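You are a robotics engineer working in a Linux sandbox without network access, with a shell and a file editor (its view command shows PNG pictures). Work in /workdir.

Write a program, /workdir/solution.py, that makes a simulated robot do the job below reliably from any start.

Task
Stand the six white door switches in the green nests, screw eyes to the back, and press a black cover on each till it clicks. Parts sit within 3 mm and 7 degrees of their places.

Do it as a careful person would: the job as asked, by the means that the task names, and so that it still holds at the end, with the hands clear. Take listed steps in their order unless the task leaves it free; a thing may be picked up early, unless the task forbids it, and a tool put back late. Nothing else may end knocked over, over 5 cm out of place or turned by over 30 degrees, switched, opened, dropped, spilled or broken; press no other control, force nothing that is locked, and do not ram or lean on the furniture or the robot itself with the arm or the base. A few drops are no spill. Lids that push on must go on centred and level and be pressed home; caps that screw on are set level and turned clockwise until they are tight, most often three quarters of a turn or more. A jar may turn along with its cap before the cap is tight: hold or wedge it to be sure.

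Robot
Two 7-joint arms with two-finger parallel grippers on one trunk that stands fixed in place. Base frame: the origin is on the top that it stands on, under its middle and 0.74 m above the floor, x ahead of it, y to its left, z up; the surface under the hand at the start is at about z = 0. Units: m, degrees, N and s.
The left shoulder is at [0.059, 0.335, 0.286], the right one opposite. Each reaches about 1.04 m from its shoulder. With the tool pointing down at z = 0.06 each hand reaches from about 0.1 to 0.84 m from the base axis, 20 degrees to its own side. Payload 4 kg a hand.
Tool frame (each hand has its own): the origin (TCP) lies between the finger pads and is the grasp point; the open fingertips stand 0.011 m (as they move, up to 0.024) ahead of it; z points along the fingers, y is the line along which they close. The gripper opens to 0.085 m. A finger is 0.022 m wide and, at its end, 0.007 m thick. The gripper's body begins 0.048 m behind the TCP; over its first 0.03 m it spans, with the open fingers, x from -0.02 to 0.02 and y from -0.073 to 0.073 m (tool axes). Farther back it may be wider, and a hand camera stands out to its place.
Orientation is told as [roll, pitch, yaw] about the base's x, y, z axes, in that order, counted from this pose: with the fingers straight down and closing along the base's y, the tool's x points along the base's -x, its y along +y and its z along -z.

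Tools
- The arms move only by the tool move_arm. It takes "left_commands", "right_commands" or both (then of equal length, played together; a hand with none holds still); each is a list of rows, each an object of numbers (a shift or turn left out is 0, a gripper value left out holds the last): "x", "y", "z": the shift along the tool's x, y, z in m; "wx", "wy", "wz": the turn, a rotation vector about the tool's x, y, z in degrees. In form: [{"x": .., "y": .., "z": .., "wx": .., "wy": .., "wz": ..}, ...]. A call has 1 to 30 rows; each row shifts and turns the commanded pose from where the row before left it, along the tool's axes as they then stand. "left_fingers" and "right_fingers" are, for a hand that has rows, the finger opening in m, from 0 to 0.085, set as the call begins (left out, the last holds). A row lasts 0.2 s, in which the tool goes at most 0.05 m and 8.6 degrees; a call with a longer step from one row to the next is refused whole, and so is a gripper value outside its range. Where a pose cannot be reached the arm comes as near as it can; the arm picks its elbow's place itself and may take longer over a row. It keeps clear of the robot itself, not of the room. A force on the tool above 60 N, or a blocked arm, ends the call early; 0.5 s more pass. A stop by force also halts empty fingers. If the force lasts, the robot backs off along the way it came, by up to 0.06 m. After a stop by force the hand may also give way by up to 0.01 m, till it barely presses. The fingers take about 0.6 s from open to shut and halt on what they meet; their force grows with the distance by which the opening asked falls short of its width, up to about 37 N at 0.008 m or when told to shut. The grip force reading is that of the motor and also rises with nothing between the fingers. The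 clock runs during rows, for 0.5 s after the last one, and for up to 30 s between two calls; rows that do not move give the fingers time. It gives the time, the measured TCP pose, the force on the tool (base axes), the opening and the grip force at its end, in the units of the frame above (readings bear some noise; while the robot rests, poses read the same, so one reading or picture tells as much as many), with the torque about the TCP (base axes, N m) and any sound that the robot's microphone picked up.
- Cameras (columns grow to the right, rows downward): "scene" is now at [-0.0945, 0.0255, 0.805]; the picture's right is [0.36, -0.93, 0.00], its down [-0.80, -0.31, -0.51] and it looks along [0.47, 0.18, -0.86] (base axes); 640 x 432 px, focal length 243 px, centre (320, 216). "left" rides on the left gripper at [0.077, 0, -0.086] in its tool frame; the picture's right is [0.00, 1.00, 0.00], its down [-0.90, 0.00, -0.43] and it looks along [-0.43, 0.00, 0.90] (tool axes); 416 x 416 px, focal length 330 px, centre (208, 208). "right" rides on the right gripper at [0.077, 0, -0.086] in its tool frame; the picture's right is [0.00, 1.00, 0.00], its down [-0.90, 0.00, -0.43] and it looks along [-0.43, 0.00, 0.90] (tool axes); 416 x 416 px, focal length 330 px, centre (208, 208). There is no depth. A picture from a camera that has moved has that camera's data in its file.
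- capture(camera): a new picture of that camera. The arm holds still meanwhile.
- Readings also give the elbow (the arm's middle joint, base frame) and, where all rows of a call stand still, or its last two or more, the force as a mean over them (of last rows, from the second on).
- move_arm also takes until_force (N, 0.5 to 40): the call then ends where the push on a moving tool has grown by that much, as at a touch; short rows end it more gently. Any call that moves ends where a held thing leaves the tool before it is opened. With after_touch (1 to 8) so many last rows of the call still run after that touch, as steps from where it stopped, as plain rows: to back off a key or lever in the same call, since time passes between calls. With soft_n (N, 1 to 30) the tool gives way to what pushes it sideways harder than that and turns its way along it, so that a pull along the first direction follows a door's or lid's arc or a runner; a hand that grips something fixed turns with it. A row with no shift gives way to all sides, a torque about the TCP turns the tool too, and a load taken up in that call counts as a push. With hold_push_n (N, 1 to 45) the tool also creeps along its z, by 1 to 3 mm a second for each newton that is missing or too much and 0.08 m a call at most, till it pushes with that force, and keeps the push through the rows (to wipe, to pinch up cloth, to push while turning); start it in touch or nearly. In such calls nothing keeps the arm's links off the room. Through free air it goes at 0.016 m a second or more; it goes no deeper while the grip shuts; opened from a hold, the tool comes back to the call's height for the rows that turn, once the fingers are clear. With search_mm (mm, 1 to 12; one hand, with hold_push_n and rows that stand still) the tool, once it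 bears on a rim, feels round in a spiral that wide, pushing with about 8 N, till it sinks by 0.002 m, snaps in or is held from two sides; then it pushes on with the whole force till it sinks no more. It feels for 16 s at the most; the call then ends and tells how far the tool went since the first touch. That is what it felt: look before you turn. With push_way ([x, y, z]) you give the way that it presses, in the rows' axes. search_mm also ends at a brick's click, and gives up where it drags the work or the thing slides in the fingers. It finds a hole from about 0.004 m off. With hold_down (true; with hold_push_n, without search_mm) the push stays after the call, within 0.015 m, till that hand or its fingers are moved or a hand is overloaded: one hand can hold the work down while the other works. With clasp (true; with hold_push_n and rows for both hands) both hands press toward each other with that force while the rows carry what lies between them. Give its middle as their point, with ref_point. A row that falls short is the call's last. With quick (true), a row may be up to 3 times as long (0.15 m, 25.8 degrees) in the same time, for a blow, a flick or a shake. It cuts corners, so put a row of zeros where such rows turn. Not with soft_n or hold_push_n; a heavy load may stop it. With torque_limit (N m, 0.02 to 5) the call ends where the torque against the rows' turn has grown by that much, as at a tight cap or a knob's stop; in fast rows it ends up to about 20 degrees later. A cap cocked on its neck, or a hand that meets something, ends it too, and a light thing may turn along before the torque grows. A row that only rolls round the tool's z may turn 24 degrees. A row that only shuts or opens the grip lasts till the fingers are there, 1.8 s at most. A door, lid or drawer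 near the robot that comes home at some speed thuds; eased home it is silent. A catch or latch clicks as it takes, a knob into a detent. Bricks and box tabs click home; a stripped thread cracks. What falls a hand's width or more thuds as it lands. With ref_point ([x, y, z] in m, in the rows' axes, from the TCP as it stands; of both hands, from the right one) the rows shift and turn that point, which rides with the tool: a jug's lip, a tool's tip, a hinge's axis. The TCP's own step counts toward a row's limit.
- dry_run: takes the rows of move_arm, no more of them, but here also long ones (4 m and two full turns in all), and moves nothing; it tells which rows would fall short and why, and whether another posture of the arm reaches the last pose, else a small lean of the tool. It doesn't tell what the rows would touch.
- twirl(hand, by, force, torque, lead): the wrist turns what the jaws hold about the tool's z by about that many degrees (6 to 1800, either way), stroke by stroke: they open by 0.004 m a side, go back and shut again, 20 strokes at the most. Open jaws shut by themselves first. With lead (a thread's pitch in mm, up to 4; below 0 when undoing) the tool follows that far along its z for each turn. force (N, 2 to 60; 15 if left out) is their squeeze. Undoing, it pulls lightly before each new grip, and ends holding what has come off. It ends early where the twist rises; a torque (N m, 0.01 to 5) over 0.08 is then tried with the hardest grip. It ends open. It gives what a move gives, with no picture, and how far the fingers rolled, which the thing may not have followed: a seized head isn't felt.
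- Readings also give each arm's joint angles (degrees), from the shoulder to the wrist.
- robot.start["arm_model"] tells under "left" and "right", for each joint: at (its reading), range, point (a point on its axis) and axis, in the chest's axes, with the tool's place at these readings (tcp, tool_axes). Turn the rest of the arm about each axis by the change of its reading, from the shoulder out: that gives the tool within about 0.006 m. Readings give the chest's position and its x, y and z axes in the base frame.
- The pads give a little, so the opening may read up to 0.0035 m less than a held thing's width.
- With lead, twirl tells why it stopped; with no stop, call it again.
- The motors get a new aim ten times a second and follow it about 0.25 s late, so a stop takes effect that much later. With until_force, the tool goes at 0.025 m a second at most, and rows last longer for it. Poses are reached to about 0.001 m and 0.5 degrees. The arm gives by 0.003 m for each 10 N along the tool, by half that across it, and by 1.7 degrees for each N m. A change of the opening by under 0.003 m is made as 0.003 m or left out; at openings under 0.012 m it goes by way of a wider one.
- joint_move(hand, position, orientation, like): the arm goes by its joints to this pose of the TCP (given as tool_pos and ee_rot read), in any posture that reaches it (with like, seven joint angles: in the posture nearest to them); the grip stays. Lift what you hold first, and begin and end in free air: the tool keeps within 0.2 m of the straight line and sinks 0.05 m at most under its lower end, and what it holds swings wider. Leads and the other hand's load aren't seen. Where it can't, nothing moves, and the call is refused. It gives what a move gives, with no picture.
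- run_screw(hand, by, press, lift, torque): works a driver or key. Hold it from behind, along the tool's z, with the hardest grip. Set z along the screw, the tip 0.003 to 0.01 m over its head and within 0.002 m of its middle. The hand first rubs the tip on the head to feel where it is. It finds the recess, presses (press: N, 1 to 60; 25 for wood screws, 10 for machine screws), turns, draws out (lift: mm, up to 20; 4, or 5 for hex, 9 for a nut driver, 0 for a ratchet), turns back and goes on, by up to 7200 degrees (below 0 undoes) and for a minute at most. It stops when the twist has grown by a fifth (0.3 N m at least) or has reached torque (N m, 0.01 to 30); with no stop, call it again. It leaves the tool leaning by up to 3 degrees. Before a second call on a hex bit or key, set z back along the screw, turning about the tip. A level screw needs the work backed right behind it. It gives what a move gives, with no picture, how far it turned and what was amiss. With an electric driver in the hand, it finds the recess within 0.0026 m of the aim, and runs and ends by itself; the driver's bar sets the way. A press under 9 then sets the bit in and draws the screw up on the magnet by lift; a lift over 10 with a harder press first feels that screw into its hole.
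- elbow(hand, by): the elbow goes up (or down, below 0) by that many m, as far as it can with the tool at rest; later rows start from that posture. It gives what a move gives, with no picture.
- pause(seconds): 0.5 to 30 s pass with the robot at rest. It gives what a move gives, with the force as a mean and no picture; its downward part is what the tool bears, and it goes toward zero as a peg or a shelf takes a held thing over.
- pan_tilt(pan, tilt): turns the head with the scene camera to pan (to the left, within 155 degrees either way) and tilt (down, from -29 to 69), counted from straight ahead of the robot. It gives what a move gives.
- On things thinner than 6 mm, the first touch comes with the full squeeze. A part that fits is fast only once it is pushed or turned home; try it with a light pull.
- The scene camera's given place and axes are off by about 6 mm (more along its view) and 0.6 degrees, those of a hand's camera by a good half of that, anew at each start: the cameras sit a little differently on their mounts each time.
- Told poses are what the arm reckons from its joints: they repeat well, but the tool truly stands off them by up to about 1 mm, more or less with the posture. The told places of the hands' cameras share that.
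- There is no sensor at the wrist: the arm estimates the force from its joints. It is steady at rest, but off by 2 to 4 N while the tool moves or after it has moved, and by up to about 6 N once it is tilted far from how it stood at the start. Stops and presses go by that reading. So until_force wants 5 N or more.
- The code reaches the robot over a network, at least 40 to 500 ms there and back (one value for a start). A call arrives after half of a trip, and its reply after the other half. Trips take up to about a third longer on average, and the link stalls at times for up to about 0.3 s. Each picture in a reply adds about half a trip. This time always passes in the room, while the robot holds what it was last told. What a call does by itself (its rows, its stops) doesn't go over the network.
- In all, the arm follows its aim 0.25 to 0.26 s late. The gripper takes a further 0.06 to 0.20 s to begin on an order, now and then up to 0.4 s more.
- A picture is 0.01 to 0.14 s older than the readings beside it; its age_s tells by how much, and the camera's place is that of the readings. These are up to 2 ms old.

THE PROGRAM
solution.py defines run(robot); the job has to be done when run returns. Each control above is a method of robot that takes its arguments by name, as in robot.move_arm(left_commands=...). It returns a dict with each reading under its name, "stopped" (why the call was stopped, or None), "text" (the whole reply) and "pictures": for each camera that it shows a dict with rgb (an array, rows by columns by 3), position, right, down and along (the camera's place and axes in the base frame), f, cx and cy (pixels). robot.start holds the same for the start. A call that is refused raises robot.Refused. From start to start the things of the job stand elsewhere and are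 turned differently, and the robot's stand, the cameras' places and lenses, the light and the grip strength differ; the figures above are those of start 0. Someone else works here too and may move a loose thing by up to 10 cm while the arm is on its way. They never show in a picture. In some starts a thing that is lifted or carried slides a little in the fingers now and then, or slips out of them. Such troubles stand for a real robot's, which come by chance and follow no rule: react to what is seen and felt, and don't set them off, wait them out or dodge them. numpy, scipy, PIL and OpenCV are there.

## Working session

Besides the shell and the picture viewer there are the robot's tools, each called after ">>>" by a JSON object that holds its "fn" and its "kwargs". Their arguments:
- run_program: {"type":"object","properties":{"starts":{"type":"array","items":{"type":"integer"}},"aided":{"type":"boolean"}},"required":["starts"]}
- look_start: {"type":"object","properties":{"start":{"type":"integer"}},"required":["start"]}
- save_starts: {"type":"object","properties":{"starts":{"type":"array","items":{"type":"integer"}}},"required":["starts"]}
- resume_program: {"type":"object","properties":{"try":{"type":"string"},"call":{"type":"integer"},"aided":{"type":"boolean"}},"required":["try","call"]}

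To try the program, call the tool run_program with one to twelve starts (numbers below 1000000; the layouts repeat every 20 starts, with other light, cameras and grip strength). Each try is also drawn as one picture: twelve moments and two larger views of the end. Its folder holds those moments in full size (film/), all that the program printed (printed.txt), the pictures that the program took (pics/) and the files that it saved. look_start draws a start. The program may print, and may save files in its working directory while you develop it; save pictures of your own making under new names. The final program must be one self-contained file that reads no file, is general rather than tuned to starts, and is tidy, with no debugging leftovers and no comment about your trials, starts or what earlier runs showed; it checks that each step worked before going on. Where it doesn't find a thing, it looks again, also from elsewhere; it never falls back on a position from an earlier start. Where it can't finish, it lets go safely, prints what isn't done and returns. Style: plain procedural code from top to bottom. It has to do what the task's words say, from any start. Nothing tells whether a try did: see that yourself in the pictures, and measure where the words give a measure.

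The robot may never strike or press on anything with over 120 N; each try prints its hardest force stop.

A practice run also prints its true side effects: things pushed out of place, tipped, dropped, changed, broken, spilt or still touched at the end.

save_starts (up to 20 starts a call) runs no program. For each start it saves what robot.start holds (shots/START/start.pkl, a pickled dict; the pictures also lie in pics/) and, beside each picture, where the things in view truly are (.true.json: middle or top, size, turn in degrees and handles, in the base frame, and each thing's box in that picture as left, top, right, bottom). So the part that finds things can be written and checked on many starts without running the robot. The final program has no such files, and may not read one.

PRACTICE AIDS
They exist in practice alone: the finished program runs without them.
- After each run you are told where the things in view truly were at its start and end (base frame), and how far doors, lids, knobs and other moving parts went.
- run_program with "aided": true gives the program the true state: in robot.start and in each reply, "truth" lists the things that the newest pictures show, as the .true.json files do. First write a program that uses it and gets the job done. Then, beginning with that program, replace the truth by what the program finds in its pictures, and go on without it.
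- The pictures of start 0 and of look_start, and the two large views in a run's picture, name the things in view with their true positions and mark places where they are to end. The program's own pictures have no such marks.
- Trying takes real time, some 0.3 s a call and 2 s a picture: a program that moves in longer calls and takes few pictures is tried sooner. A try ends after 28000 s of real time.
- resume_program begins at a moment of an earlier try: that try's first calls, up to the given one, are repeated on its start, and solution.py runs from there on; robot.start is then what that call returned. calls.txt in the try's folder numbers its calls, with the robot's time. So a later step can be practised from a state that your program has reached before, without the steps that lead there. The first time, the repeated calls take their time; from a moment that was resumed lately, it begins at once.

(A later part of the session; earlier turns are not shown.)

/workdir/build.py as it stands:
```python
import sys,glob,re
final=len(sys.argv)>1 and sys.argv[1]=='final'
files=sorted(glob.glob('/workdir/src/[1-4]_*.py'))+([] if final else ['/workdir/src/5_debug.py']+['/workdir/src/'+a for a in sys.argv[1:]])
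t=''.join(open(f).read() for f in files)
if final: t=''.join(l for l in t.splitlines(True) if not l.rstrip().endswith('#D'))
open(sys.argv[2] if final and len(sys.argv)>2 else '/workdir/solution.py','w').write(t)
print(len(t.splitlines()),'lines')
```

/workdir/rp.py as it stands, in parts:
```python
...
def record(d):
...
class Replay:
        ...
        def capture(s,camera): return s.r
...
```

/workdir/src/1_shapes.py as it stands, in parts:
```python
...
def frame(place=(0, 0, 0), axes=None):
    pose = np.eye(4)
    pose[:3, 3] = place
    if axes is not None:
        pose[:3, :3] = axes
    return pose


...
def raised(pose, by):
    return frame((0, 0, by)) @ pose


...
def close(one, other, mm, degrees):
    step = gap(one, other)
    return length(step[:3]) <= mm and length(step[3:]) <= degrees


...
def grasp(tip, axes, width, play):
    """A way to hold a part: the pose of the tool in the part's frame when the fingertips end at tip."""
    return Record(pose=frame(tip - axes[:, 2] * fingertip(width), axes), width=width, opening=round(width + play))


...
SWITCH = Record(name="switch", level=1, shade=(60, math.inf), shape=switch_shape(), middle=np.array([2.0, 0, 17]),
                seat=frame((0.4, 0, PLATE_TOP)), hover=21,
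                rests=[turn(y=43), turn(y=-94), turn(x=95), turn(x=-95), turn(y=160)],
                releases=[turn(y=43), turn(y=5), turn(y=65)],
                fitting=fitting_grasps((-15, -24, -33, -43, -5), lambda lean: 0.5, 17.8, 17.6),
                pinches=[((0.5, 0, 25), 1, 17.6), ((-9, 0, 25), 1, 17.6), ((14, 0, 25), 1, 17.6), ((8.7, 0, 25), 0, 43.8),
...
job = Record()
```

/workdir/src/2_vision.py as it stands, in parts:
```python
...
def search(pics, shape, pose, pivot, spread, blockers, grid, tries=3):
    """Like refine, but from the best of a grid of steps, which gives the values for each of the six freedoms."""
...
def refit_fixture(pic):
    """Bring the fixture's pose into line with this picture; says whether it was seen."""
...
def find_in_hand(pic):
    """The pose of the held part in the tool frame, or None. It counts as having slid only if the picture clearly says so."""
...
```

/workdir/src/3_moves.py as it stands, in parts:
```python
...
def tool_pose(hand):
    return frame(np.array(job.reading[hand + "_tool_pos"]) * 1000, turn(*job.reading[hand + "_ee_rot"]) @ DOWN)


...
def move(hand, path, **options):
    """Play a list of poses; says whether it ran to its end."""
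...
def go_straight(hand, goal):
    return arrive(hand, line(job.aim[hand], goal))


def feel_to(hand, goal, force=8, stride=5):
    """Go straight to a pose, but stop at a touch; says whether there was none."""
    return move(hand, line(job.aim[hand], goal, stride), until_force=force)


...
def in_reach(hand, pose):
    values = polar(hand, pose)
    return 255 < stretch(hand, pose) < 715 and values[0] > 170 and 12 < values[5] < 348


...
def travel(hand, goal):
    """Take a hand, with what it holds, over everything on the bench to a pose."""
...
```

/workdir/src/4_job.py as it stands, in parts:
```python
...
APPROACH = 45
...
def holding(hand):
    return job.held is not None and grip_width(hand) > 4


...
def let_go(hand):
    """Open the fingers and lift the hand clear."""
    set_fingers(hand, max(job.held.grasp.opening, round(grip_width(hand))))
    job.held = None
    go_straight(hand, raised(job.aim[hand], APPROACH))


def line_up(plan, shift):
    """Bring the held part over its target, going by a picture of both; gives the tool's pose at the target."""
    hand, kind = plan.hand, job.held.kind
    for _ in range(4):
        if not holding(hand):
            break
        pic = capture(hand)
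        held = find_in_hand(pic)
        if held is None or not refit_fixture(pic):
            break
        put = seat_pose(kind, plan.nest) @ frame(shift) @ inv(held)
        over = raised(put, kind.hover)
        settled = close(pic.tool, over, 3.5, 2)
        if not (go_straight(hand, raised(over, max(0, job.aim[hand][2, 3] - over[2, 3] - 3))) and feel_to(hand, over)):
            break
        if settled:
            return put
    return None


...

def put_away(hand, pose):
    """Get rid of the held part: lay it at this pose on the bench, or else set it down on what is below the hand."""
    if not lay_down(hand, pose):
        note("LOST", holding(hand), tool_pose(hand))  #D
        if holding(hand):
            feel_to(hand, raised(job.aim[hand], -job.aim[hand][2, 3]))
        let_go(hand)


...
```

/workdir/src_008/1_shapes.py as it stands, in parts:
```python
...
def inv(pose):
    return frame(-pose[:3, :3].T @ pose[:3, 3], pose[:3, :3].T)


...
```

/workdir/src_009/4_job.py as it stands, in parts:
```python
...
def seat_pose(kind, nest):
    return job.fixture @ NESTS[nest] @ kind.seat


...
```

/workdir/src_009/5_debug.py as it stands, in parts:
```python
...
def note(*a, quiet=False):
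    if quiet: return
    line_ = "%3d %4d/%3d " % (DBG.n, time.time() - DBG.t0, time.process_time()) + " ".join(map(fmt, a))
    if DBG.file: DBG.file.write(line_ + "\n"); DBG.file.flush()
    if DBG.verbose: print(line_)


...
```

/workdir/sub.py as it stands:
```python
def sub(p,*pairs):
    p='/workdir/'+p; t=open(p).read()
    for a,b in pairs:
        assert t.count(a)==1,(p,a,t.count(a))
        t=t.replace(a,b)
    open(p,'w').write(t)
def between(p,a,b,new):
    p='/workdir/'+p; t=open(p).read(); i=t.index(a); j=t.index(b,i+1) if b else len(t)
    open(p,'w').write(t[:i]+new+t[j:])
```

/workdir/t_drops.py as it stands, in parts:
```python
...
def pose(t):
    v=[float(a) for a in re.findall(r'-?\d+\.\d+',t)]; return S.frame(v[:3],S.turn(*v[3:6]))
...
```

```bash
cd /workdir && cat > t_press2.py <<'E'
import glob,re,sys,numpy as np
def presses(pats):
  R=[]
  for f in sorted(sum((glob.glob(p+'/log.txt') for p in pats),[])):
    sw={}; cur=None
    for l in open(f):
        g=re.search(r' PLAN (cover|switch) (\w+) nest (\S+) .* to <(.*?)>',l)
        if g: hand,nest=g[2],g[3]; k=0
        g=re.search(r'in hand \[(\S+) \((.*?)\)\] \[(\S+) \((.*?)\)\] ?(\w*)',l)
        if g: ih=(float(g[1]),np.array(g[2].split(),float),float(g[3]),np.array(g[4].split(),float),g[5])
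        g=re.search(r'in nest (\w+) (\d) (\S+) \((.*)\)',l)
        if g and g[1]=='switch': sw[g[2]]=np.array(g[4].split(),float)
        if g and g[1]=='cover' and cur: cur['after']=np.array(g[4].split(),float)
        g=re.search(r'move \w+ \d+ \{\} <.*\|(.*)> err',l)
        if g: ang=np.array(g[1].split(),float)
        g=re.search(r' press (\d+) \((.*)\) \[(.*)\] ?(.*)',l)
        if g:
            if g[1]=='6':
                cur=dict(run=f[5:-8],call=int(l.split()[0]),hand=hand,nest=nest,k=k,ih=ih,sw=sw.get(nest,np.zeros(6)),flip=abs(ang[2])<90,lean=ang[1],seq=[],after=np.zeros(6)); R.append(cur); k+=1
            cur['seq'].append((np.array(g[2].split(),float),np.array(g[3].split(),float))); cur['snap']='snap' in g[4]; cur['click']='click' in g[4]
  return R
if __name__=='__main__':
  R=[r for r in presses(sys.argv[1:]) if r['k']==0]
  np.set_printoptions(precision=2,suppress=True,linewidth=170)
  for h in ('left','right'):
    for fl in (False,True):
      for c in (False,True):
        Q=[r for r in R if r['hand']==h and r['flip']==fl and r['click']==c]
        if Q: print(h,'camera at',['boot','eye'][fl],'click' if c else 'quiet',len(Q),'nosnap',sum(not r['snap'] for r in Q),'near',np.mean([r['ih'][1][[0,2]] for r in Q],0),'far',np.mean([r['ih'][3][[0,2,4]] for r in Q],0),'sw',np.mean([r['sw'][[0,1,5]] for r in Q],0),'tool first',np.mean([r['seq'][0][0] for r in Q],0),'after',np.mean([r['after'][:3] for r in Q],0))
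  for r in R:
    if r['click']: print(r['run'],r['call'],r['hand'][0],r['nest'],'eye' if r['flip'] else 'boot',r['lean'],r['snap'],r['ih'][4],r['ih'][1][[0,2]],r['ih'][3][[0,2,4]],'sw',r['sw'][[0,1,5]],'tool',r['seq'][0][0],'after',r['after'][:3])
E
python3 t_press2.py 'runs/009*' 'runs/01[014]*' | cut -c1-200
```

```text
left camera at boot quiet 27 nosnap 0 near [ 0.03 -0.18] far [ 0.72 -1.35  0.17] sw [ 0.51 -0.   -0.06] tool first [ 0.4  -0.32  0.93] after [-0.19 -0.16  0.49]
left camera at boot click 14 nosnap 0 near [ 0.04 -0.24] far [ 0.69 -1.26  0.23] sw [ 0.4  -0.25 -0.03] tool first [ 0.36 -0.3   1.21] after [-0.18  0.08  0.69]
left camera at eye quiet 1 nosnap 0 near [0. 0.] far [ 0.3 -0.3  0.5] sw [ 0.4  -0.23  0.25] tool first [ 0.3 -0.2  1.3] after [-0.39 -0.34  0.28]
left camera at eye click 4 nosnap 1 near [-0.18 -0.3 ] far [ 0.03 -0.62  0.02] sw [0.58 0.34 0.14] tool first [0.05 0.05 0.57] after [-0.36  0.07  0.03]
right camera at boot quiet 60 nosnap 0 near [ 0.01 -0.28] far [ 0.63 -1.29 -0.1 ] sw [0.5  0.14 0.01] tool first [0.18 0.69 1.28] after [-0.32  0.17  0.75]
right camera at boot click 21 nosnap 2 near [ 0.14 -0.08] far [ 0.53 -0.68 -0.22] sw [0.35 0.06 0.11] tool first [0.21 0.74 1.92] after [0.   0.09 0.77]
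right camera at eye quiet 5 nosnap 1 near [-0.22 -0.24] far [-0.08 -0.42  0.72] sw [ 0.37  0.05 -0.36] tool first [-0.02  0.56  4.1 ] after [-0.3   0.29  0.16]
right camera at eye click 4 nosnap 0 near [ 0.   -0.17] far [ 0.23 -0.47 -0.18] sw [ 0.46  0.29 -0.28] tool first [0.2  0.65 0.8 ] after [-0.12  0.25  0.22]
009_start16 169 l 0 boot 0.0 True  [0.9 0.5] [ 1.   0.4 -0.6] sw [ 0.32 -0.44  0.23] tool [ 0.1 -0.4  1.9] after [ 0.24 -0.69  0.79]
009_start16 195 r 1 boot -0.0 True  [-0.  -0.3] [ 0.5 -1.3 -0.4] sw [0.05 0.38 0.43] tool [0.8 0.2 1.2] after [ 0.23 -0.04  0.75]
009_start17 214 l 0 boot 0.1 True  [ 0.1 -0.1] [ 0.6 -0.9  0. ] sw [-0.63  0.13 -0.28] tool [1.  0.3 1.1] after [0.43 0.22 0.14]
009_start17 297 r 3 boot -0.1 True  [-0.1 -0.3] [ 0.5 -1.2 -0.9] sw [ 0.41 -0.62  0.23] tool [0.3 0.8 1.8] after [ 0.42 -0.17  0.5 ]
009_start18 202 r 1 eye -10.2 True  [0.3 0.1] [ 0.5 -0.2 -0.2] sw [ 0.39 -0.28 -0.34] tool [0.2 0.6 0.9] after [-0.33  0.44  0.1 ]
009_start18 228 l 2 boot 0.2 True  [-0.2 -0.3] [ 0.6 -1.5  0.9] sw [-0.    0.53 -0.1 ] tool [0.7 0.1 1.5] after [0.45 0.46 0.4 ]
009_start18 254 r 3 eye 9.7 True  [-0.1 -0.2] [-0.  -0.5 -0.2] sw [ 0.12  0.59 -0.34] tool [0.3 0.4 0.9] after [0.18 0.35 0.42]
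009_start18 277 r 4 boot -9.9 True  [ 0.1 -0.2] [ 0.8 -1.6 -0.5] sw [ 0.04 -0.22  0.12] tool [0.5 0.7 1.5] after [ 0.19 -0.19  1.26]
009_start18 300 r 5 boot 0.1 True  [ 0.1 -0.1] [ 0.9 -1.4  1. ] sw [-0.07 -0.27 -0.06] tool [0.8 0.7 1.7] after [0.54 0.5  1.02]
009_start19 217 l 1 eye 0.2 True  [-0.2 -0.2] [ 0.1 -0.6  0.9] sw [ 0.35 -0.2   0.41] tool [-0.4  0.4  0.4] after [-0.65  0.39 -0.08]
009_start21 214 l 2 boot -0.2 True  [-0.  -0.3] [ 0.6 -1.4  0.5] sw [ 0.32 -0.44  0.06] tool [ 0.  -0.5  1.2] after [-0.55  0.44  0.75]
009_start27 220 r 2 boot 0.0 True  [0.7 0.5] [ 0.5  0.9 -0.4] sw [ 0.33 -0.16  0.92] tool [-0.2  0.4  2.6] after [ 0.07 -0.17  0.96]
009_start27 244 r 3 boot 5.5 True  [-0. -0.] [ 0.  -0.1  0.2] sw [0.59 0.45 0.02] tool [0.2 0.7 2.6] after [ 0.52 -0.57  0.95]
009_start27 267 r 4 boot -0.4 True  [0.7 0.5] [ 0.7  0.6 -2.3] sw [0.7  0.21 0.25] tool [0.2 0.9 2.4] after [ 0.19 -0.23  1.17]
009_start28 173 l 1 boot -10.2 True  [0.8 0.4] [ 0.8  0.8 -1.2] sw [ 0.33 -0.59 -0.11] tool [ 0.6 -0.1  1. ] after [-0.31 -0.21  1.34]
009_start28 247 r 3 boot 0.1 False  [-0.6 -0.5] [-0.4 -0.8  0.2] sw [0.52 0.64 0.14] tool [-0.1  0.7  4.7] after [0. 0. 0.]
009_start31 242 l 0 boot 0.0 True  [-0.2 -0.4] [ 0.5 -1.5  0.8] sw [ 1.3  -0.34  0.18] tool [-0.1  0.1  0.4] after [-0.46  0.45  0.18]
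009_start31 321 l 3 eye -0.4 True  [0.3 0.1] [ 0.   0.2 -1.5] sw [1.11 0.78 0.32] tool [ 0.4 -0.5  0.5] after [-0.22 -0.41 -0.27]
009_start33 237 l 2 boot -0.3 True  [-0.7 -0.9] [ 0.2 -2.4  0.6] sw [ 0.77 -0.09  0.48] tool [ 0.9 -0.4 -0. ] after [-0.58 -0.36  0.17]
009_start33 329 r 5 boot -0.4 True  [ 0.3 -0.2] [ 1.  -1.4 -0.9] sw [ 0.92  0.05 -0.07] tool [ 0.6  0.2 -0.2] after [-0.64 -0.13  0.63]
009_start34 168 l 0 boot 0.0 True  [ 0.1 -0.2] [ 0.9 -1.6  0.4] sw [-0.09 -0.41 -0.35] tool [ 0.5 -0.2  1.1] after [ 0.22 -0.28  0.55]
009_start34 287 r 4 boot 0.2 True  [ 0.  -0.2] [ 0.5 -0.9  0.4] sw [-0.01 -0.06  0.12] tool [0.2 1.2 1.7] after [ 0.26 -0.24  0.83]
009_start35 289 r 4 boot -0.4 True  [-0.  -0.4] [ 1.1 -2.  -0.7] sw [ 0.64 -0.26 -0.12] tool [-0.2  0.4  0.8] after [-0.83  0.46  0.58]
011_start120 314 l 1 boot 0.4 True  [-0. -0.] [ 0.1 -0.1  0.1] sw [ 0.59 -0.58  0.16] tool [ 0.5 -0.8  2. ] after [0.2  0.46 0.95]
011_start126 657 l 2 boot -0.0 True  [ 0.1 -0.1] [ 0.6 -1.   0.6] sw [ 0.36 -0.62 -0.17] tool [ 0.8 -0.4  1. ] after [-0.   -0.22  0.01]
011_start133 269 l 1 boot 0.9 True SLID [-0.4 -0.7] [ 1.1 -2.8  0.7] sw [ 0.58 -0.29  0.22] tool [-0.1 -0.5  2.7] after [0.06 0.3  0.91]
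011_start133 368 r 3 boot 0.2 True  [0.4 0.1] [ 0.6 -0.3  0.4] sw [ 0.92  0.64 -0.38] tool [0.4 1.  2.5] after [ 0.26 -0.34  1.16]
011_start133 409 r 4 boot 0.3 True  [1.  0.9] [ 0.7  1.6 -2.6] sw [0.98 0.7  0.07] tool [-0.2  0.8  2.7] after [-0.12  0.45  1.08]
011_start136 539 r 0 boot 0.1 False  [0.6 0.2] [ 1.4 -0.7  1.4] sw [ 0.34 -0.35 -0.13] tool [-0.   1.2  3.8] after [0. 0. 0.]
011_start136 570 r 1 boot 0.6 True  [0.3 0.2] [ 0.8 -0.5  0.8] sw [-0.4   0.14 -0.18] tool [0.3 0.4 2.2] after [0.29 0.55 0.35]
014_start42 191 l 0 eye -0.0 False  [-0.4 -0.5] [ 0.1 -1.1  0.7] sw [ 0.29  0.44 -0.07] tool [0.4 0.1 1.4] after [0. 0. 0.]
014_start42 268 l 2 boot -0.3 True  [-0.1 -0.5] [ 1.  -2.3  0.4] sw [ 0.43  0.08 -0.16] tool [-0.3 -0.9  1.4] after [-1.02 -0.31  1.3 ]
014_start43 169 r 0 boot -0.4 True  [ 0. -0.] [ 0.1 -0.1  0.1] sw [-0.03 -0.33 -0.06] tool [0.2 0.5 0.9] after [0.29 0.28 0.4 ]
014_start43 235 r 3 eye -10.3 True  [ 0.1 -0.3] [ 0.5 -0.8 -0.7] sw [ 0.7   0.32 -0.28] tool [0.  0.6 0.5] after [0.09 0.16 0.34]
014_start44 163 l 0 eye 9.7 True  [-0.4 -0.6] [-0.1 -1.  -0. ] sw [ 0.58  0.32 -0.1 ] tool [-0.2  0.2  0. ] after [-0.59  0.29  0.49]
014_start44 295 r 4 boot -0.6 True  [ 0. -0.] [-0. -0. -0.] sw [ 0.25  0.61 -0.03] tool [0.3 0.8 2.3] after [-0.27  0.21  1.61]
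014_start46 223 r 2 boot -0.2 True  [ 0.  -0.3] [ 0.5 -1.  -0.1] sw [-0.15  0.4  -0.26] tool [-0.2  1.1  1.1] after [-0.13  0.43  0.39]
014_start47 207 r 1 boot 0.1 True  [-0.1 -0.3] [ 0.3 -1.   0.9] sw [-0.03 -0.38  0.51] tool [0.6 0.8 0.9] after [-0.34  0.36  0.26]
014_start47 276 r 4 boot -0.5 True  [-0.2 -0.7] [ 0.3 -1.5 -0.4] sw [ 0.17 -0.14  0.39] tool [-0.2  0.8  0.9] after [-0.84  0.05  1.2 ]
014_start48 219 r 0 eye -0.1 True  [-0.3 -0.3] [-0.1 -0.4  0.4] sw [ 0.62  0.55 -0.17] tool [0.3 1.  0.9] after [-0.41  0.04 -0.  ]
014_start48 286 l 4 boot -10.0 True  [ 0.3 -0.3] [ 1.2 -2.1 -0.4] sw [ 0.83 -0.08 -0.52] tool [ 0.4 -0.4  0.1] after [-0.65  0.62  1.49]
014_start48 330 r 5 boot -0.4 True  [-0.2 -0.5] [ 0.3 -1.6 -0.8] sw [ 1.12 -0.2   0.44] tool [0.1 1.3 2.2] after [-0.    0.72  1.01]
014_start51 170 l 0 boot -0.1 True  [-0.1 -0.4] [ 0.5 -1.3  0.4] sw [ 0.44 -0.32 -0.04] tool [ 0.  -0.1  1.5] after [-0.57  0.26  0.65]
```

```bash
cd /workdir && grep -l "search_mm\|hold_push" runs/*/solution.py *.py 2>/dev/null | tr '\n' ' '; echo; sed -n 186,192p runs/014_start42/calls.txt | cut -c1-250; python3 - <<'E'
from rp import *
rec=record('runs/014_start42')
for i in (190,191,192,193,194,195,169,170):
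    r=rec[i][2]; print(i,r['left_contact_force'],r['left_ft_torque'],r['left_ee_rot'],r['left_grip_width'])
print(rec[194][2]['text'][:1500])
E
```

```text
186 257.6 s move_arm
187 257.7 s capture
188 260.0 s move_arm
189 260.8 s move_arm
190 262.4 s move_arm
191 263.9 s move_arm
192 265.1 s move_arm
190 [1.8, 2.1, 5.6] [-0.2, 0.34, 0.03] [-0.2, -0.1, -179.6] 0.0225
191 [0.4, 3.3, 18.5] [-0.26, 0.48, 0.05] [-0.3, -0.1, -179.6] 0.0225
192 [-0.8, 2.9, 21.8] [-0.28, 0.47, 0.05] [-0.3, -0.1, -179.7] 0.0225
193 [-1.4, 3.1, 28.2] [-0.23, 0.31, 0.02] [-0.3, 0.4, -179.6] 0.0225
194 [-4.0, 3.3, 35.5] [-0.29, 0.15, 0.08] [-0.4, 0.6, -179.6] 0.0225
195 [3.2, 4.0, 7.9] [-0.43, 0.4, 0.04] [-0.2, 0.2, -179.6] 0.0225
169 [-0.1, 3.7, 15.3] [-0.27, 0.35, -0.1] [0.2, 0.5, -0.3] 0.0225
170 [-0.8, 1.4, 21.6] [-0.12, 0.37, -0.09] [0.1, 0.2, -0.3] 0.0225
t: 267.3
left_tool_pos: [0.3617, 0.2839, 0.0577]
left_ee_rot: [-0.4, 0.6, -179.6]
left_contact_force: [-4.0, 3.3, 35.5]
left_ft_torque: [-0.29, 0.15, 0.08]
left_grip_width: 0.0225
left_grasp_force: 31.5
left_joint angles: [-7.4, 29.1, -21.4, 131.6, 28.2, 23.1, -38.0]
left_elbow: [0.2601, 0.3618, 0.6551]
right_tool_pos: [0.441, -0.3298, 0.3397]
right_ee_rot: [0.1, 0.1, 179.9]
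right_contact_force: [0.2, -1.6, 2.7]
right_ft_torque: [0.37, -0.15, -0.03]
right_grip_width: 0.0336
right_grasp_force: 0.3
right_joint angles: [40.1, 11.8, 50.2, 91.0, -9.1, 81.4, 10.7]
right_elbow: [0.134, -0.277, 0.6971]
left joints allow a turn about the tool's z of: [260.0, -240.0]
chest position: [-0.0, 0.0, 0.2856]
chest axes: [[1.0, 0.0, 0.0004], [0.0, 1.0, 0.0003], [-0.0004, -0.0003, 1.0]]
head pan, tilt: [11.7, 50.9]
```

```bash
cd /workdir && python3 - <<'E'
from rp import *
rec=record('runs/014_start42')
for i in (188,189,190): print(i,rec[i][1], rec[i][2]['left_tool_pos'])
E
cat > solution.py <<'E'
def brief(r,h='left'):
    print(r['t'],r[h+'_tool_pos'],r[h+'_ee_rot'],r[h+'_contact_force'],r.get('heard'),r['stopped'])
def run(robot):
    brief(robot.start)
    r=robot.move_arm(left_commands=[dict(z=0.0034)]*5,until_force=8); brief(r)
    r=robot.move_arm(left_commands=[{}]*5,hold_push_n=30,search_mm=3); brief(r); print(r['text'][:900]); print([k for k in r])
    r=robot.move_arm(left_commands=[{}]*2); brief(r)
    robot.capture(camera='left')
    r=robot.move_arm(left_commands=[{}],left_fingers=0.037); brief(r)
    r=robot.move_arm(left_commands=[dict(z=-0.02)]*2); brief(r)
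    robot.capture(camera='left')
E
```

```text
188 {'left_commands': [{'x': 0.0014239087373286452, 'y': 8.007142264267486e-05, 'z': 0.0028478558979924034, 'wx': 0.1520086373633107, 'wy': -0.04334479004143687, 'wz': -0.29040492736735996}, {'x': 5.684341886080802e-17, 'y': 0.0, 'z': 0.0, 'wx': -7.545406809051947e-18, 'wy': 5.231931675054338e-18, 'wz': 3.842531791557323e-18}]} [0.3606, 0.2847, 0.0774]
189 {'left_commands': [{'x': 0.00011484337200920436, 'y': 0.0001765057046114862, 'z': -1.5938684248766322e-06, 'wx': -0.03360526976526759, 'wy': 0.011272539798521705, 'wz': -0.08620129640398816}], 'until_force': 8} [0.3612, 0.2835, 0.0775]
190 {'left_commands': [{'x': -2.272587207301058e-06, 'y': 5.215268740641932e-06, 'z': 0.0033999952406318814, 'wx': -2.66673711093805e-18, 'wy': 7.357839875479839e-18, 'wz': 3.838379627103367e-18}, {'x': -2.272587207301058e-06, 'y': 5.215268740641932e-06, 'z': 0.003399995240631867, 'wx': -2.66673711093805e-18, 'wy': 1.35698563898759e-17, 'wz': -2.1014468139215552e-17}, {'x': -2.272587207301058e-06, 'y': 5.2152687406987755e-06, 'z': 0.003399995240631867, 'wx': -2.66673711093805e-18, 'wy': 7.35783987547984e-18, 'wz': 3.838379627103367e-18}, {'x': -2.2725872073579014e-06, 'y': 5.2152687406987755e-06, 'z': 0.003399995240631867, 'wx': -2.66673711093805e-18, 'wy': 7.35783987547984e-18, 'wz': 3.838379627103367e-18}, {'x': -2.2725872072442143e-06, 'y': 5.2152687406987755e-06, 'z': 0.003399995240631867, 'wx': -2.66673711093805e-18, 'wy': 1.35698563898759e-17, 'wz': -2.1014468139215552e-17}], 'until_force': 8} [0.3612, 0.2842, 0.0618]
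```

>>> {"fn": "resume_program", "kwargs": {"try": "014_start42", "call": 189}}

```text
start 42: the program ran to its end; ended at 271 s after 7 calls; force stops 0; side effects: none; picture: runs/015_start42/film.png
truly, at the start (base frame, m): white door switch middle [0.242, 0.089, 0.008], turned 13.0 degrees; white door switch middle [0.242, 0.024, 0.008], turned 1.0 degrees; white door switch middle [0.322, 0.087, 0.008], turned -20.0 degrees; white door switch middle [0.322, 0.024, 0.008], turned -4.0 degrees; white door switch middle [0.402, 0.087, 0.008], turned -20.0 degrees; white door switch middle [0.402, 0.024, 0.008], turned 7.0 degrees; black switch cover middle [0.169, 0.223, 0.008], turned 145.0 degrees; black switch cover middle [0.378, 0.465, 0.008], turned -55.0 degrees; black switch cover middle [0.198, 0.346, 0.008], turned 37.0 degrees; black switch cover middle [0.329, 0.401, 0.008], turned 167.0 degrees; black switch cover middle [0.28, 0.483, 0.008], turned 29.0 degrees; fifth switch plunger middle [0.405, 0.086, 0.031], slid to 0.0 (shut 0.0, open 0.008); sixth switch plunger middle [0.406, 0.025, 0.031], slid to 0.0 (shut 0.0, open 0.008); second cover tip middle [0.37, 0.477, 0.018], slid to 0.0 (shut 0.0, open 0.004); leaflet middle [0.599, 0.256, 0.133], turned -91.0 degrees; fifth cover tip middle [0.343, 0.398, 0.018], slid to 0.0 (shut 0.0, open 0.004)
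truly, at the end (base frame, m): white door switch middle [0.288, 0.284, 0.024], turned 0.0 degrees; white door switch middle [0.288, 0.176, 0.024], turned 0.0 degrees; white door switch middle [0.363, 0.176, 0.024], turned 0.0 degrees; white door switch middle [0.288, 0.23, 0.024], turned 0.0 degrees; white door switch middle [0.363, 0.283, 0.024], turned -1.0 degrees; white door switch middle [0.363, 0.23, 0.024], turned 0.0 degrees; black switch cover middle [0.169, 0.223, 0.008], turned 145.0 degrees; black switch cover middle [0.363, 0.23, 0.041], turned 0.0 degrees; black switch cover middle [0.198, 0.346, 0.008], turned 37.0 degrees; black switch cover middle [0.329, 0.401, 0.008], turned 167.0 degrees; black switch cover middle [0.363, 0.283, 0.041], turned -1.0 degrees; sixth cover tip middle [0.349, 0.284, 0.051], slid to 0.0 (shut 0.0, open 0.004); second cover tip middle [0.349, 0.23, 0.051], slid to 0.0 (shut 0.0, open 0.004); first switch plunger middle [0.275, 0.284, 0.044], slid to 0.0 (shut 0.0, open 0.008); third switch plunger middle [0.35, 0.176, 0.044], slid to 0.0 (shut 0.0, open 0.008); fifth cover tip middle [0.343, 0.398, 0.018], slid to 0.0 (shut 0.0, open 0.004)
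truly, parts that move: fifth switch plunger slides from 0 (shut) to 8 (open) mm: 0 at the start, 0 to 7.1 on the way, 0 at the end; sixth switch plunger slides from 0 (shut) to 8 (open) mm: 0 at the start, 0 to 0 on the way, 0 at the end; second cover tip slides from 0 (shut) to 4 (open) mm: 0 at the start, 0 to 0 on the way, 0 at the end; fifth cover tip slides from 0 (shut) to 4 (open) mm: 0 at the start, 0 to 0 on the way, 0 at the end; sixth cover tip slides from 0 (shut) to 4 (open) mm: 0 at the start, 0 to 0 on the way, 0 at the end; first switch plunger slides from 0 (shut) to 8 (open) mm: 0 at the start, 0 to 0 on the way, 0 at the end; third switch plunger slides from 0 (shut) to 8 (open) mm: 0 at the start, 0 to 0 on the way, 0 at the end
260.8 [0.361, 0.2836, 0.0776] [-0.2, 0.0, -179.6] [0.9, 2.5, 2.6] None None
262.8 [0.3612, 0.2842, 0.0624] [-0.2, -0.1, -179.6] [1.7, 2.4, 4.3] click stopped in row 5 (left hand): the force on the tool changed by as much as was asked; the commanded pose now lies on the row's line, as far along as the tool got
267.6 [0.3593, 0.2835, 0.0583] [-0.4, 0.1, -179.6] [2.2, 2.7, 3.7] snap stopped in row 5 (left hand): it sank and bears again, or is held from two sides; the commanded pose is now the measured one
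t: 267.6
left_tool_pos: [0.3593, 0.2835, 0.0583]
left_ee_rot: [-0.4, 0.1, -179.6]
left_contact_force: [2.2, 2.7, 3.7]
left_mean force: [1.04, 1.97, 9.72]
left_ft_torque: [-0.44, 0.22, 0.04]
left_grip_width: 0.0225
left_grasp_force: 32.3
left_joint angles: [-7.5, 29.0, -21.6, 131.5, 27.5, 23.6, -37.6]
left_elbow: [0.2591, 0.362, 0.655]
right_tool_pos: [0.4408, -0.3297, 0.3394]
right_ee_rot: [0.1, 0.0, 179.9]
right_contact_force: [-0.1, -2.0, 2.6]
right_mean force: [0.15, -1.63, 2.72]
right_ft_torque: [0.39, -0.18, -0.03]
right_grip_width: 0.0336
right_grasp_force: 0.1
right_joint angles: [40.1, 11.8, 50.2, 91.0, -9.1, 81.4, 10.7]
right_elbow: [0.1342, -0.277, 0.697]
left joints allow a turn about the tool's z of: [260.0, -240.0]
the left tool went since the first touch: [-0.002, -0.0008, -0.0034]
chest position: [0.0001, 0.0001, 0.2856]
chest axes: [[1.0, 0.0, 0.0], [0.0, 1.0, 0.0], [0.0,
['stopped', 'text', 't', 'left_tool_pos', 'left_ee_rot', 'left_contact_force', 'left_mean force', 'left_ft_torque', 'left_grip_width', 'left_grasp_force', 'left_joint angles', 'left_elbow', 'right_tool_pos', 'right_ee_rot', 'right_contact_force', 'right_mean force', 'right_ft_torque', 'right_grip_width', 'right_grasp_force', 'right_joint angles', 'right_elbow', "left joints allow a turn about the tool's z of", 'the left tool went since the first touch', 'chest position', 'chest axes', 'head pan, tilt', 'heard', 'stopped in row 5 (left hand)', 'pictures']
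268.6 [0.359, 0.2835, 0.0584] [-0.3, 0.1, -179.6] [1.6, 2.7, 2.2] None None
269.8 [0.359, 0.2835, 0.0583] [-0.3, 0.1, -179.6] [1.6, 2.6, 1.5] None None
270.8 [0.3589, 0.2833, 0.0987] [-0.4, 0.2, -179.6] [1.5, 2.3, 1.2] None None
```

```bash
cd /workdir && cp -r src src_014 && python3 - <<'E'
from sub import *
between('src/4_job.py','def line_up(plan, shift):','def put_away(hand, pose):','''def line_up(plan):
    """Bring the held part over its nest, going by a picture of both; gives the tool's pose with the part home."""
    hand, kind = plan.hand, job.held.kind
    for _ in range(4):
        if not holding(hand):
            break
        pic = capture(hand)
        held = find_in_hand(pic)
        if held is None or not refit_fixture(pic):
            break
        put = seat_pose(kind, plan.nest) @ inv(held)
        over = raised(put, kind.hover)
        nearly = raised(over, max(0, job.aim[hand][2, 3] - over[2, 3] - 3))
        if not (in_reach(hand, put) and go_straight(hand, nearly) and feel_to(hand, over)):
            break
        if close(pic.tool, over, 3.5, 2):
            return put
    return None


def height_over(hand, pose):
    return tool_pose(hand)[2, 3] - pose[2, 3]


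def work_in(hand, force):
    """Feel round for the place where the held part sinks in, and push it down with this force."""
    down = [float(-value) for value in job.aim[hand][2, :3]]
    move(hand, [job.aim[hand]] * 5, hold_push_n=force, search_mm=3, push_way=down)
    note("  work in", [v for k, v in job.reading.items() if "since the first" in k], job.reading["t"], job.reading[hand + "_mean force"] if hand + "_mean force" in job.reading else None, job.heard, str(job.reading["stopped"])[24:110])  #D
    job.aim[hand] = tool_pose(hand)


def insert_switch(hand, put):
    """Lower the switch into its pocket; says whether it reached the bottom."""
    feel_to(hand, raised(put, -2), stride=4)
    note("  insert", (tool_pose(hand) - put)[:3, 3].round(1), job.reading[hand + "_contact_force"])  #D
    if 3 < height_over(hand, put) < 18:
        work_in(hand, 10)
        note("  inserted", (tool_pose(hand) - put)[:3, 3].round(1), job.reading[hand + "_contact_force"])  #D
    return height_over(hand, put) < 3


def press_cover(hand, put):
    """Set the cover on its switch and press it home; says whether it was heard to snap on."""
    job.heard = ""
    feel_to(hand, raised(put, 1), stride=4)
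    note("  touch", (tool_pose(hand) - put)[:3, 3].round(1), job.reading[hand + "_contact_force"], job.reading["t"], job.heard)  #D
    if height_over(hand, put) < 8:
        work_in(hand, 32)
    note("  pressed", (tool_pose(hand) - put)[:3, 3].round(1), job.reading[hand + "_contact_force"], job.heard)  #D
    return "snap" in job.heard


def fit(plan):
    """Bring the held part into its nest, in up to three tries; says whether it is home."""
    hand, kind = plan.hand, job.held.kind
    put = plan.target @ inv(job.held.pose)
    if not travel(hand, raised(put, APPROACH)):
        return False
    feel_to(hand, raised(put, kind.hover + 2))
    for _ in range(3):
        put = line_up(plan)
        if put is None:
            break
        if (insert_switch if kind is SWITCH else press_cover)(hand, put):
            return True
        go_straight(hand, raised(job.aim[hand], kind.hover - height_over(hand, put)))
    go_straight(hand, raised(job.aim[hand], APPROACH - kind.hover))
    return False


def lay_down(hand, pose):
    """Lower the held part onto the bench at this pose and let go; says whether it got there."""
    put = pose @ job.held.grasp.pose
    if not (holding(hand) and travel(hand, raised(put, APPROACH))):
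        return False
    feel_to(hand, raised(put, -2), stride=4)
    let_go(hand)
    return True


''')
E
cat > src/x_aim.py <<'E'


# ---- test: aim amiss on purpose at the first try
_line_up = line_up
AIM = Record(rng=None, plan=None)


def line_up(plan):
    put = _line_up(plan)
    if AIM.rng is None:
        AIM.rng = np.random.default_rng(int(job.robot.start["pictures"]["scene"]["rgb"].sum()))
    if put is not None and AIM.plan is not plan:
        AIM.plan = plan
        off = np.array([AIM.rng.uniform(-2.5, 2.5), AIM.rng.uniform(-1.8, 1.8), 0]) * (AIM.rng.random() < 0.75)
        note("AIM", plan.part.kind.name, plan.hand, off.round(1))
        put = frame(off) @ put
        go_straight(plan.hand, raised(put, plan.part.kind.hover))
    return put
E
python3 build.py x_aim.py && python3 -m pyflakes solution.py 2>/dev/null | head
```

```text
1530 lines
```

>>> {"fn": "run_program", "kwargs": {"starts": [142,144,146], "aided": true}}

```text
start 142: the program ran to its end; ended at 474 s after 317 calls; force stops 0; side effects: none; picture: runs/016_start142/film.png
truly, at the start (base frame, m): white door switch middle [0.242, 0.089, 0.008], turned 13.0 degrees; white door switch middle [0.242, 0.024, 0.008], turned 1.0 degrees; white door switch middle [0.322, 0.087, 0.008], turned -20.0 degrees; white door switch middle [0.322, 0.024, 0.008], turned -4.0 degrees; white door switch middle [0.402, 0.087, 0.008], turned -20.0 degrees; white door switch middle [0.402, 0.024, 0.008], turned 7.0 degrees; black switch cover middle [0.169, 0.223, 0.008], turned 145.0 degrees; black switch cover middle [0.378, 0.465, 0.008], turned -55.0 degrees; black switch cover middle [0.198, 0.346, 0.008], turned 37.0 degrees; black switch cover middle [0.329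, 0.401, 0.008], turned 167.0 degrees; black switch cover middle [0.28, 0.483, 0.008], turned 29.0 degrees; sixth switch plunger middle [0.406, 0.025, 0.031], slid to 0.0 (shut 0.0, open 0.008); fourth switch plunger middle [0.326, 0.024, 0.031], slid to 0.0 (shut 0.0, open 0.008); fifth switch plunger middle [0.405, 0.086, 0.031], slid to 0.0 (shut 0.0, open 0.008); third switch plunger middle [0.325, 0.086, 0.031], slid to 0.0 (shut 0.0, open 0.008); second cover tip middle [0.37, 0.477, 0.018], slid to 0.0 (shut 0.0, open 0.004)
truly, at the end (base frame, m): white door switch middle [0.289, 0.176, 0.024], turned 0.0 degrees; white door switch middle [0.363, 0.231, 0.024], turned 2.0 degrees; white door switch middle [0.363, 0.283, 0.024], turned -1.0 degrees; white door switch middle [0.362, 0.177, 0.024], turned 0.0 degrees; black switch cover middle [0.288, 0.229, 0.041], turned -1.0 degrees; black switch cover middle [0.363, 0.23, 0.041], turned 1.0 degrees; black switch cover middle [0.289, 0.176, 0.041], turned 0.0 degrees; black switch cover middle [0.289, 0.283, 0.041], turned -2.0 degrees; black switch cover middle [0.362, 0.177, 0.041], turned 0.0 degrees; black switch cover middle [0.363, 0.283, 0.041], turned -1.0 degrees; leaflet middle [0.537, -0.28, 0.133], turned -90.0 degrees; white terminal base middle [0.333, -0.165, 0.014], turned -82.0 degrees; black plunger middle [0.263, -0.183, 0.035], turned -90.0 degrees; yellow slider middle [0.388, -0.14, 0.008], turned -100.0 degrees; leaflet middle [0.467, 0.86, 0.133], turned -90.0 degrees; brass contact middle [0.263, -0.141, 0.02], turned -90.0 degrees
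truly, parts that move: sixth switch plunger slides from 0 (shut) to 8 (open) mm: 0 at the start, 0 to 5.9 on the way, 0 at the end; fourth switch plunger slides from 0 (shut) to 8 (open) mm: 0 at the start, 0 to 7.4 on the way, 0 at the end; fifth switch plunger slides from 0 (shut) to 8 (open) mm: 0 at the start, 0 to 7.8 on the way, 0 at the end; third switch plunger slides from 0 (shut) to 8 (open) mm: 0 at the start, 0 to 0 on the way, 0 at the end; second cover tip slides from 0 (shut) to 4 (open) mm: 0 at the start, 0 to 0 on the way, 0 at the end; fifth cover tip slides from 0 (shut) to 4 (open) mm: 0 at the start, 0 to 0 on the way, 0 at the end; third cover tip slides from 0 (shut) to 4 (open) mm: 0 at the start, 0 to 0 on the way, 0 at the end; fourth cover tip slides from 0 (shut) to 4 (open) mm: 0 at the start, 0 to 0 on the way, 0 at the end
Every nest has its switch.
Every nest has its cover.

start 144: the program ran to its end; ended at 531 s after 325 calls; force stops 0; side effects: none; picture: runs/016_start144/film.png
truly, at the start (base frame, m): white door switch middle [0.242, 0.089, 0.008], turned 13.0 degrees; white door switch middle [0.242, 0.024, 0.008], turned 1.0 degrees; white door switch middle [0.322, 0.087, 0.008], turned -20.0 degrees; white door switch middle [0.322, 0.024, 0.008], turned -4.0 degrees; white door switch middle [0.402, 0.087, 0.008], turned -20.0 degrees; white door switch middle [0.402, 0.024, 0.008], turned 7.0 degrees; black switch cover middle [0.191, 0.154, 0.008], turned 144.0 degrees; black switch cover middle [0.214, 0.238, 0.008], turned -45.0 degrees; black switch cover middle [0.266, 0.458, 0.008], turned 35.0 degrees; black switch cover middle [0.336, 0.354, 0.008], turned -23.0 degrees; black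 switch cover middle [0.141, 0.221, 0.008], turned -118.0 degrees; sixth switch plunger middle [0.406, 0.025, 0.031], slid to 0.0 (shut 0.0, open 0.008); fourth switch plunger middle [0.326, 0.024, 0.031], slid to 0.0 (shut 0.0, open 0.008); fifth switch plunger middle [0.405, 0.086, 0.031], slid to 0.0 (shut 0.0, open 0.008); third switch plunger middle [0.325, 0.086, 0.031], slid to 0.0 (shut 0.0, open 0.008); steel spring middle [0.333, -0.105, 0.007], turned -90.0 degrees
truly, at the end (base frame, m): white door switch middle [0.289, 0.176, 0.024], turned 0.0 degrees; white door switch middle [0.363, 0.23, 0.024], turned 0.0 degrees; white door switch middle [0.363, 0.284, 0.024], turned 0.0 degrees; white door switch middle [0.362, 0.176, 0.024], turned 0.0 degrees; black switch cover middle [0.289, 0.23, 0.041], turned 0.0 degrees; black switch cover middle [0.362, 0.176, 0.041], turned 0.0 degrees; black switch cover middle [0.363, 0.284, 0.041], turned 0.0 degrees; black switch cover middle [0.363, 0.23, 0.041], turned 0.0 degrees; black switch cover middle [0.289, 0.284, 0.041], turned -1.0 degrees; black switch cover middle [0.289, 0.176, 0.041], turned 0.0 degrees; leaflet middle [0.537, -0.28, 0.133], turned -90.0 degrees; white terminal base middle [0.333, -0.165, 0.014], turned -82.0 degrees; black plunger middle [0.263, -0.183, 0.035], turned -90.0 degrees; yellow slider middle [0.388, -0.14, 0.008], turned -100.0 degrees; leaflet middle [0.466, 0.86, 0.133], turned -90.0 degrees; third cover tip middle [0.35, 0.284, 0.051], slid to 0.0 (shut 0.0, open 0.004)
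truly, parts that move: sixth switch plunger slides from 0 (shut) to 8 (open) mm: 0 at the start, 0 to 7.6 on the way, 0 at the end; fourth switch plunger slides from 0 (shut) to 8 (open) mm: 0 at the start, 0 to 0 on the way, 0 at the end; fifth switch plunger slides from 0 (shut) to 8 (open) mm: 0 at the start, 0 to 6.8 on the way, 0 at the end; third switch plunger slides from 0 (shut) to 8 (open) mm: 0 at the start, 0 to 0 on the way, 0 at the end; fourth cover tip slides from 0 (shut) to 4 (open) mm: 0 at the start, 0 to 0 on the way, 0 at the end; sixth cover tip slides from 0 (shut) to 4 (open) mm: 0 at the start, 0 to 0 on the way, 0 at the end; third cover tip slides from 0 (shut) to 4 (open) mm: 0 at the start, 0 to 0 on the way, 0 at the end; first cover tip slides from 0 (shut) to 4 (open) mm: 0 at the start, 0 to 0 on the way, 0 at the end
Every nest has its switch.
Every nest has its cover.

start 146: the program ran to its end; ended at 778 s after 395 calls; force stops 0; side effects: none; picture: runs/016_start146/film.png
truly, at the start (base frame, m): white door switch middle [0.242, 0.039, 0.008], turned 13.0 degrees; white door switch middle [0.242, -0.026, 0.008], turned 1.0 degrees; white door switch middle [0.322, 0.037, 0.008], turned -20.0 degrees; white door switch middle [0.322, -0.026, 0.008], turned -4.0 degrees; white door switch middle [0.402, 0.037, 0.008], turned -20.0 degrees; white door switch middle [0.402, -0.026, 0.008], turned 7.0 degrees; black switch cover middle [0.146, 0.114, 0.008], turned -179.0 degrees; black switch cover middle [0.226, 0.304, 0.008], turned -145.0 degrees; black switch cover middle [0.144, 0.242, 0.008], turned 156.0 degrees; black switch cover middle [0.462, 0.435, 0.008], turned -33.0 degrees;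 black switch cover middle [0.39, 0.421, 0.008], turned -39.0 degrees; black switch cover middle [0.155, 0.355, 0.008], turned 57.0 degrees; fifth switch plunger middle [0.405, 0.036, 0.031], slid to 0.0 (shut 0.0, open 0.008); sixth switch plunger middle [0.406, -0.025, 0.031], slid to 0.0 (shut 0.0, open 0.008); third switch plunger middle [0.325, 0.036, 0.031], slid to 0.0 (shut 0.0, open 0.008); fourth switch plunger middle [0.326, -0.026, 0.031], slid to 0.0 (shut 0.0, open 0.008)
truly, at the end (base frame, m): white door switch middle [0.288, 0.234, 0.024], turned 0.0 degrees; white door switch middle [0.289, 0.127, 0.024], turned 0.0 degrees; white door switch middle [0.362, 0.234, 0.024], turned 0.0 degrees; white door switch middle [0.289, 0.18, 0.024], turned -1.0 degrees; white door switch middle [0.362, 0.18, 0.024], turned 0.0 degrees; white door switch middle [0.363, 0.127, 0.024], turned 0.0 degrees; black switch cover middle [0.289, 0.18, 0.041], turned -1.0 degrees; black switch cover middle [0.363, 0.127, 0.041], turned 0.0 degrees; black switch cover middle [0.288, 0.234, 0.041], turned 0.0 degrees; black switch cover middle [0.362, 0.234, 0.041], turned 0.0 degrees; black switch cover middle [0.362, 0.18, 0.041], turned 0.0 degrees; black switch cover middle [0.289, 0.127, 0.041], turned 0.0 degrees; leaflet middle [0.537, -0.33, 0.133], turned -90.0 degrees; white terminal base middle [0.333, -0.215, 0.014], turned -82.0 degrees; yellow slider middle [0.388, -0.19, 0.008], turned -100.0 degrees; leaflet middle [0.466, 0.81, 0.133], turned -90.0 degrees
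truly, parts that move: fifth switch plunger slides from 0 (shut) to 8 (open) mm: 0 at the start, 0 to 0 on the way, 0 at the end; sixth switch plunger slides from 0 (shut) to 8 (open) mm: 0 at the start, 0 to 6.5 on the way, 0 at the end; third switch plunger slides from 0 (shut) to 8 (open) mm: 0 at the start, 0 to 7.6 on the way, 0 at the end; fourth switch plunger slides from 0 (shut) to 8 (open) mm: 0 at the start, 0 to 0 on the way, 0 at the end; fourth cover tip slides from 0 (shut) to 4 (open) mm: 0 at the start, 0 to 0 on the way, 0 at the end; fifth cover tip slides from 0 (shut) to 4 (open) mm: 0 at the start, 0 to 0 on the way, 0 at the end; first cover tip slides from 0 (shut) to 4 (open) mm: 0 at the start, 0 to 0 on the way, 0 at the end; third cover tip slides from 0 (shut) to 4 (open) mm: 0 at the start, 0 to 0 on the way, 0 at the end
Every nest has its switch.
Every nest has its cover.
```

```bash
cd /workdir && cat > t_aim.py <<'E'
import glob,re,sys
for f in sorted(sum((glob.glob(p+'/log.txt') for p in sys.argv[1:]),[])):
    out='\n== '+f
    for l in open(f):
        n=l.split()[0]; l=re.sub(r'^ *\d+ +\d+/ *\d+ +','',l).strip()
        if l.startswith('AIM'): out+='\n'+n+' '+l[4:]
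        elif l.startswith('insert'): out+=' | '+re.sub(r' \[.*','',l)
        elif l.startswith('touch'): out+=' | '+re.sub(r' \[.* (\S+)\] (\S+)',r' F\1',l); t0=float(l.split('] ')[1].split()[0])
        elif l.startswith('work in'):
            g=re.match(r'work in (\[.*?\]\]|\[\]) (\S+) (\[.*?\]|None) (\S*) (.*)',l); out+=' | W %s%s'%(g[5][:30] if 'sank and bears' not in g[5] else '', ' %.0fs'%(float(g[2])-t0) if 'touch' in out.split('\n')[-1] else '')
        elif l.startswith('pressed'): out+=' -> '+re.sub(r' \[.*\]','',l[8:])
        elif 'SLID' in l: out+=' SLID'+l.split('] [')[1][4:-6]
        elif re.search('FAILED|LOST|NOT SEATED|STRAY',l): out+='\n  '+n+' '+l[:60]
    print(out)
E
python3 t_aim.py 'runs/016*' | cut -c1-330
```

```text
Traceback (most recent call last):
  File "/workdir/t_aim.py", line 10, in <module>
    g=re.match(r'work in (\[.*?\]\]|\[\]) (\S+) (\[.*?\]|None) (\S*) (.*)',l); out+=' | W %s%s'%(g[5][:30] if 'sank and bears' not in g[5] else '', ' %.0fs'%(float(g[2])-t0) if 'touch' in out.split('\n')[-1] else '')
                                                                                                                                      ~^^^
TypeError: 'NoneType' object is not subscriptable
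```

```bash
cd /workdir && grep -m3 "work in" runs/016_start142/log.txt; python3 - <<'E'
from sub import *
sub('t_aim.py',(r"g=re.match(r'work in (\[.*?\]\]|\[\]) (\S+) (\[.*?\]|None) (\S*) (.*)',l)",r"g=re.match(r'work in (\[.*?\]+) (\S+) (\[.*?\]|None) (\S*) ?(.*)',l)"))
E
python3 t_aim.py 'runs/016*' | cut -c1-330
```

```text
171  320/ 44   work in [[-0.0008 0.0018 -0.0009]] 233.1 [-0.78 -0.59 10.04] clicksnap and): it sank and bears again, or is held from two sides; the commanded pose is now th
192  362/ 46   work in [[-0.0021 -0.0012 -0.0033]] 262.8 [-0.42 2.09 11.59] clicksnap and): it sank and bears again, or is held from two sides; the commanded pose is now th
212  405/ 49   work in [[-0.0029 0.0012 -0.0043]] 291.2 [0.22 1.74 10.46] clicksnap and): it sank and bears again, or is held from two sides; the commanded pose is now th

== runs/016_start142/log.txt
49 switch right (-0.9 -1.5 0) | insert (0.8 0.7 -1.2)
68 switch right (-2.4 0 0) | insert (2 -0.1 -0.3)
87 switch right (-1.3 0.7 0) | insert (0.5 0.1 -0.5)
106 switch right (2 -1.3 0) | insert (-0.9 0.7 -1.1)
125 switch right (0.7 0.9 0) | insert (0.2 -0.2 -0.9)
144 switch right (-0 -0 0) | insert (-0 0.3 -0.9)
168 cover left (0 0 0) | touch (0.5 0 1.1) F2.2 click | W  8s -> (-0.4 1.7 -0.1) clicksnap
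189 cover left (0 0 0) | touch (0.5 -0.1 3.3) F8.9 click | W  4s -> (-1.5 -1 -0) clicksnap
209 cover left (2.2 -0.4 0) | touch (0.1 -0.4 5.7) F5.5 click | W  5s -> (-3 0.8 0.6) clicksnap
234 cover right (-2.1 0.9 0) | touch (0.3 0.3 3) F4.6 click | W  4s -> (1.2 -1.7 -0.6) clicksnap
255 cover right (-0.5 -1.3 0) | touch (-0 0.6 4) F4.7 click | W  2s -> (0.5 0.8 0.2) clicksnap
298 cover right (0.3 0.4 0) | touch (0.4 0.6 3.7) F4.7 click | W  17s -> (-0.4 -1.6 1.5) click | touch (0.1 0.4 1.4) F2.0 | W  10s -> (0.7 -1.7 0.2) snap

== runs/016_start144/log.txt
50 switch right (1 -1.1 0) | insert (0.5 0.3 -0.9)
69 switch right (2 1.8 0) | insert (-0.9 -0.5 -0.3)
88 switch right (-0.8 0.3 0) | insert (0.5 -0.5 -0.8)
107 switch right (0 0 0) | insert (-0 0.1 -1.2)
127 switch right (2.2 1.3 0) | insert (-0.9 -0.2 -1)
146 switch right (1.6 1.1 0) | insert (-0.3 -0.2 -1.3)
168 cover left (2.3 0.3 0) | touch (0.2 0.5 4.3) F3.5 click | W  17s -> (0.5 -0.3 1.6) click SLID (0.4 -0 -2 0.1 -8 -0.1) | touch (0.1 -0.4 4.6) F3.6 click | W  3s -> (-0.8 -1.2 0.4) clicksnap
199 cover left (-0.9 0.2 0) | touch (-0.2 -0.2 3.2) F-0.4 click | W  9s -> (2 0.8 0.1) clicksnap
225 cover right (0.4 1.1 0) | touch (0.3 0.8 2.8) F4.5 click | W  7s -> (-0.6 -1.4 -0.8) clicksnap
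245 cover right (0 0 0) | touch (0 -0.1 1.1) F0.7 | W  11s -> (1 -2.2 0.3) snap
267 cover right (-0 0 0) | touch (-0 0.4 1.1) F1.6 | W  10s -> (0.3 -2 0.2) snap
  286 DELIVERY FAILED
  286 LOST False <210.1 230.2 75.5|-179.9 -29.9 179.9>
313 cover right (1.3 -0.4 0) | touch (0.2 0.6 2.9) F2.7 click | W  5s -> (-0.1 -0.5 -0.3) clicksnapTraceback (most recent call last):
  File "/workdir/t_aim.py", line 10, in <module>
    g=re.match(r'work in (\[.*?\]+) (\S+) (\[.*?\]|None) (\S*) ?(.*)',l); out+=' | W %s%s'%(g[5][:30] if 'sank and bears' not in g[5] else '', ' %.0fs'%(float(g[2])-t0) if 'touch' in out.split('\n')[-1] else '')
                                                                                                                                 ~^^^
TypeError: 'NoneType' object is not subscriptable
```

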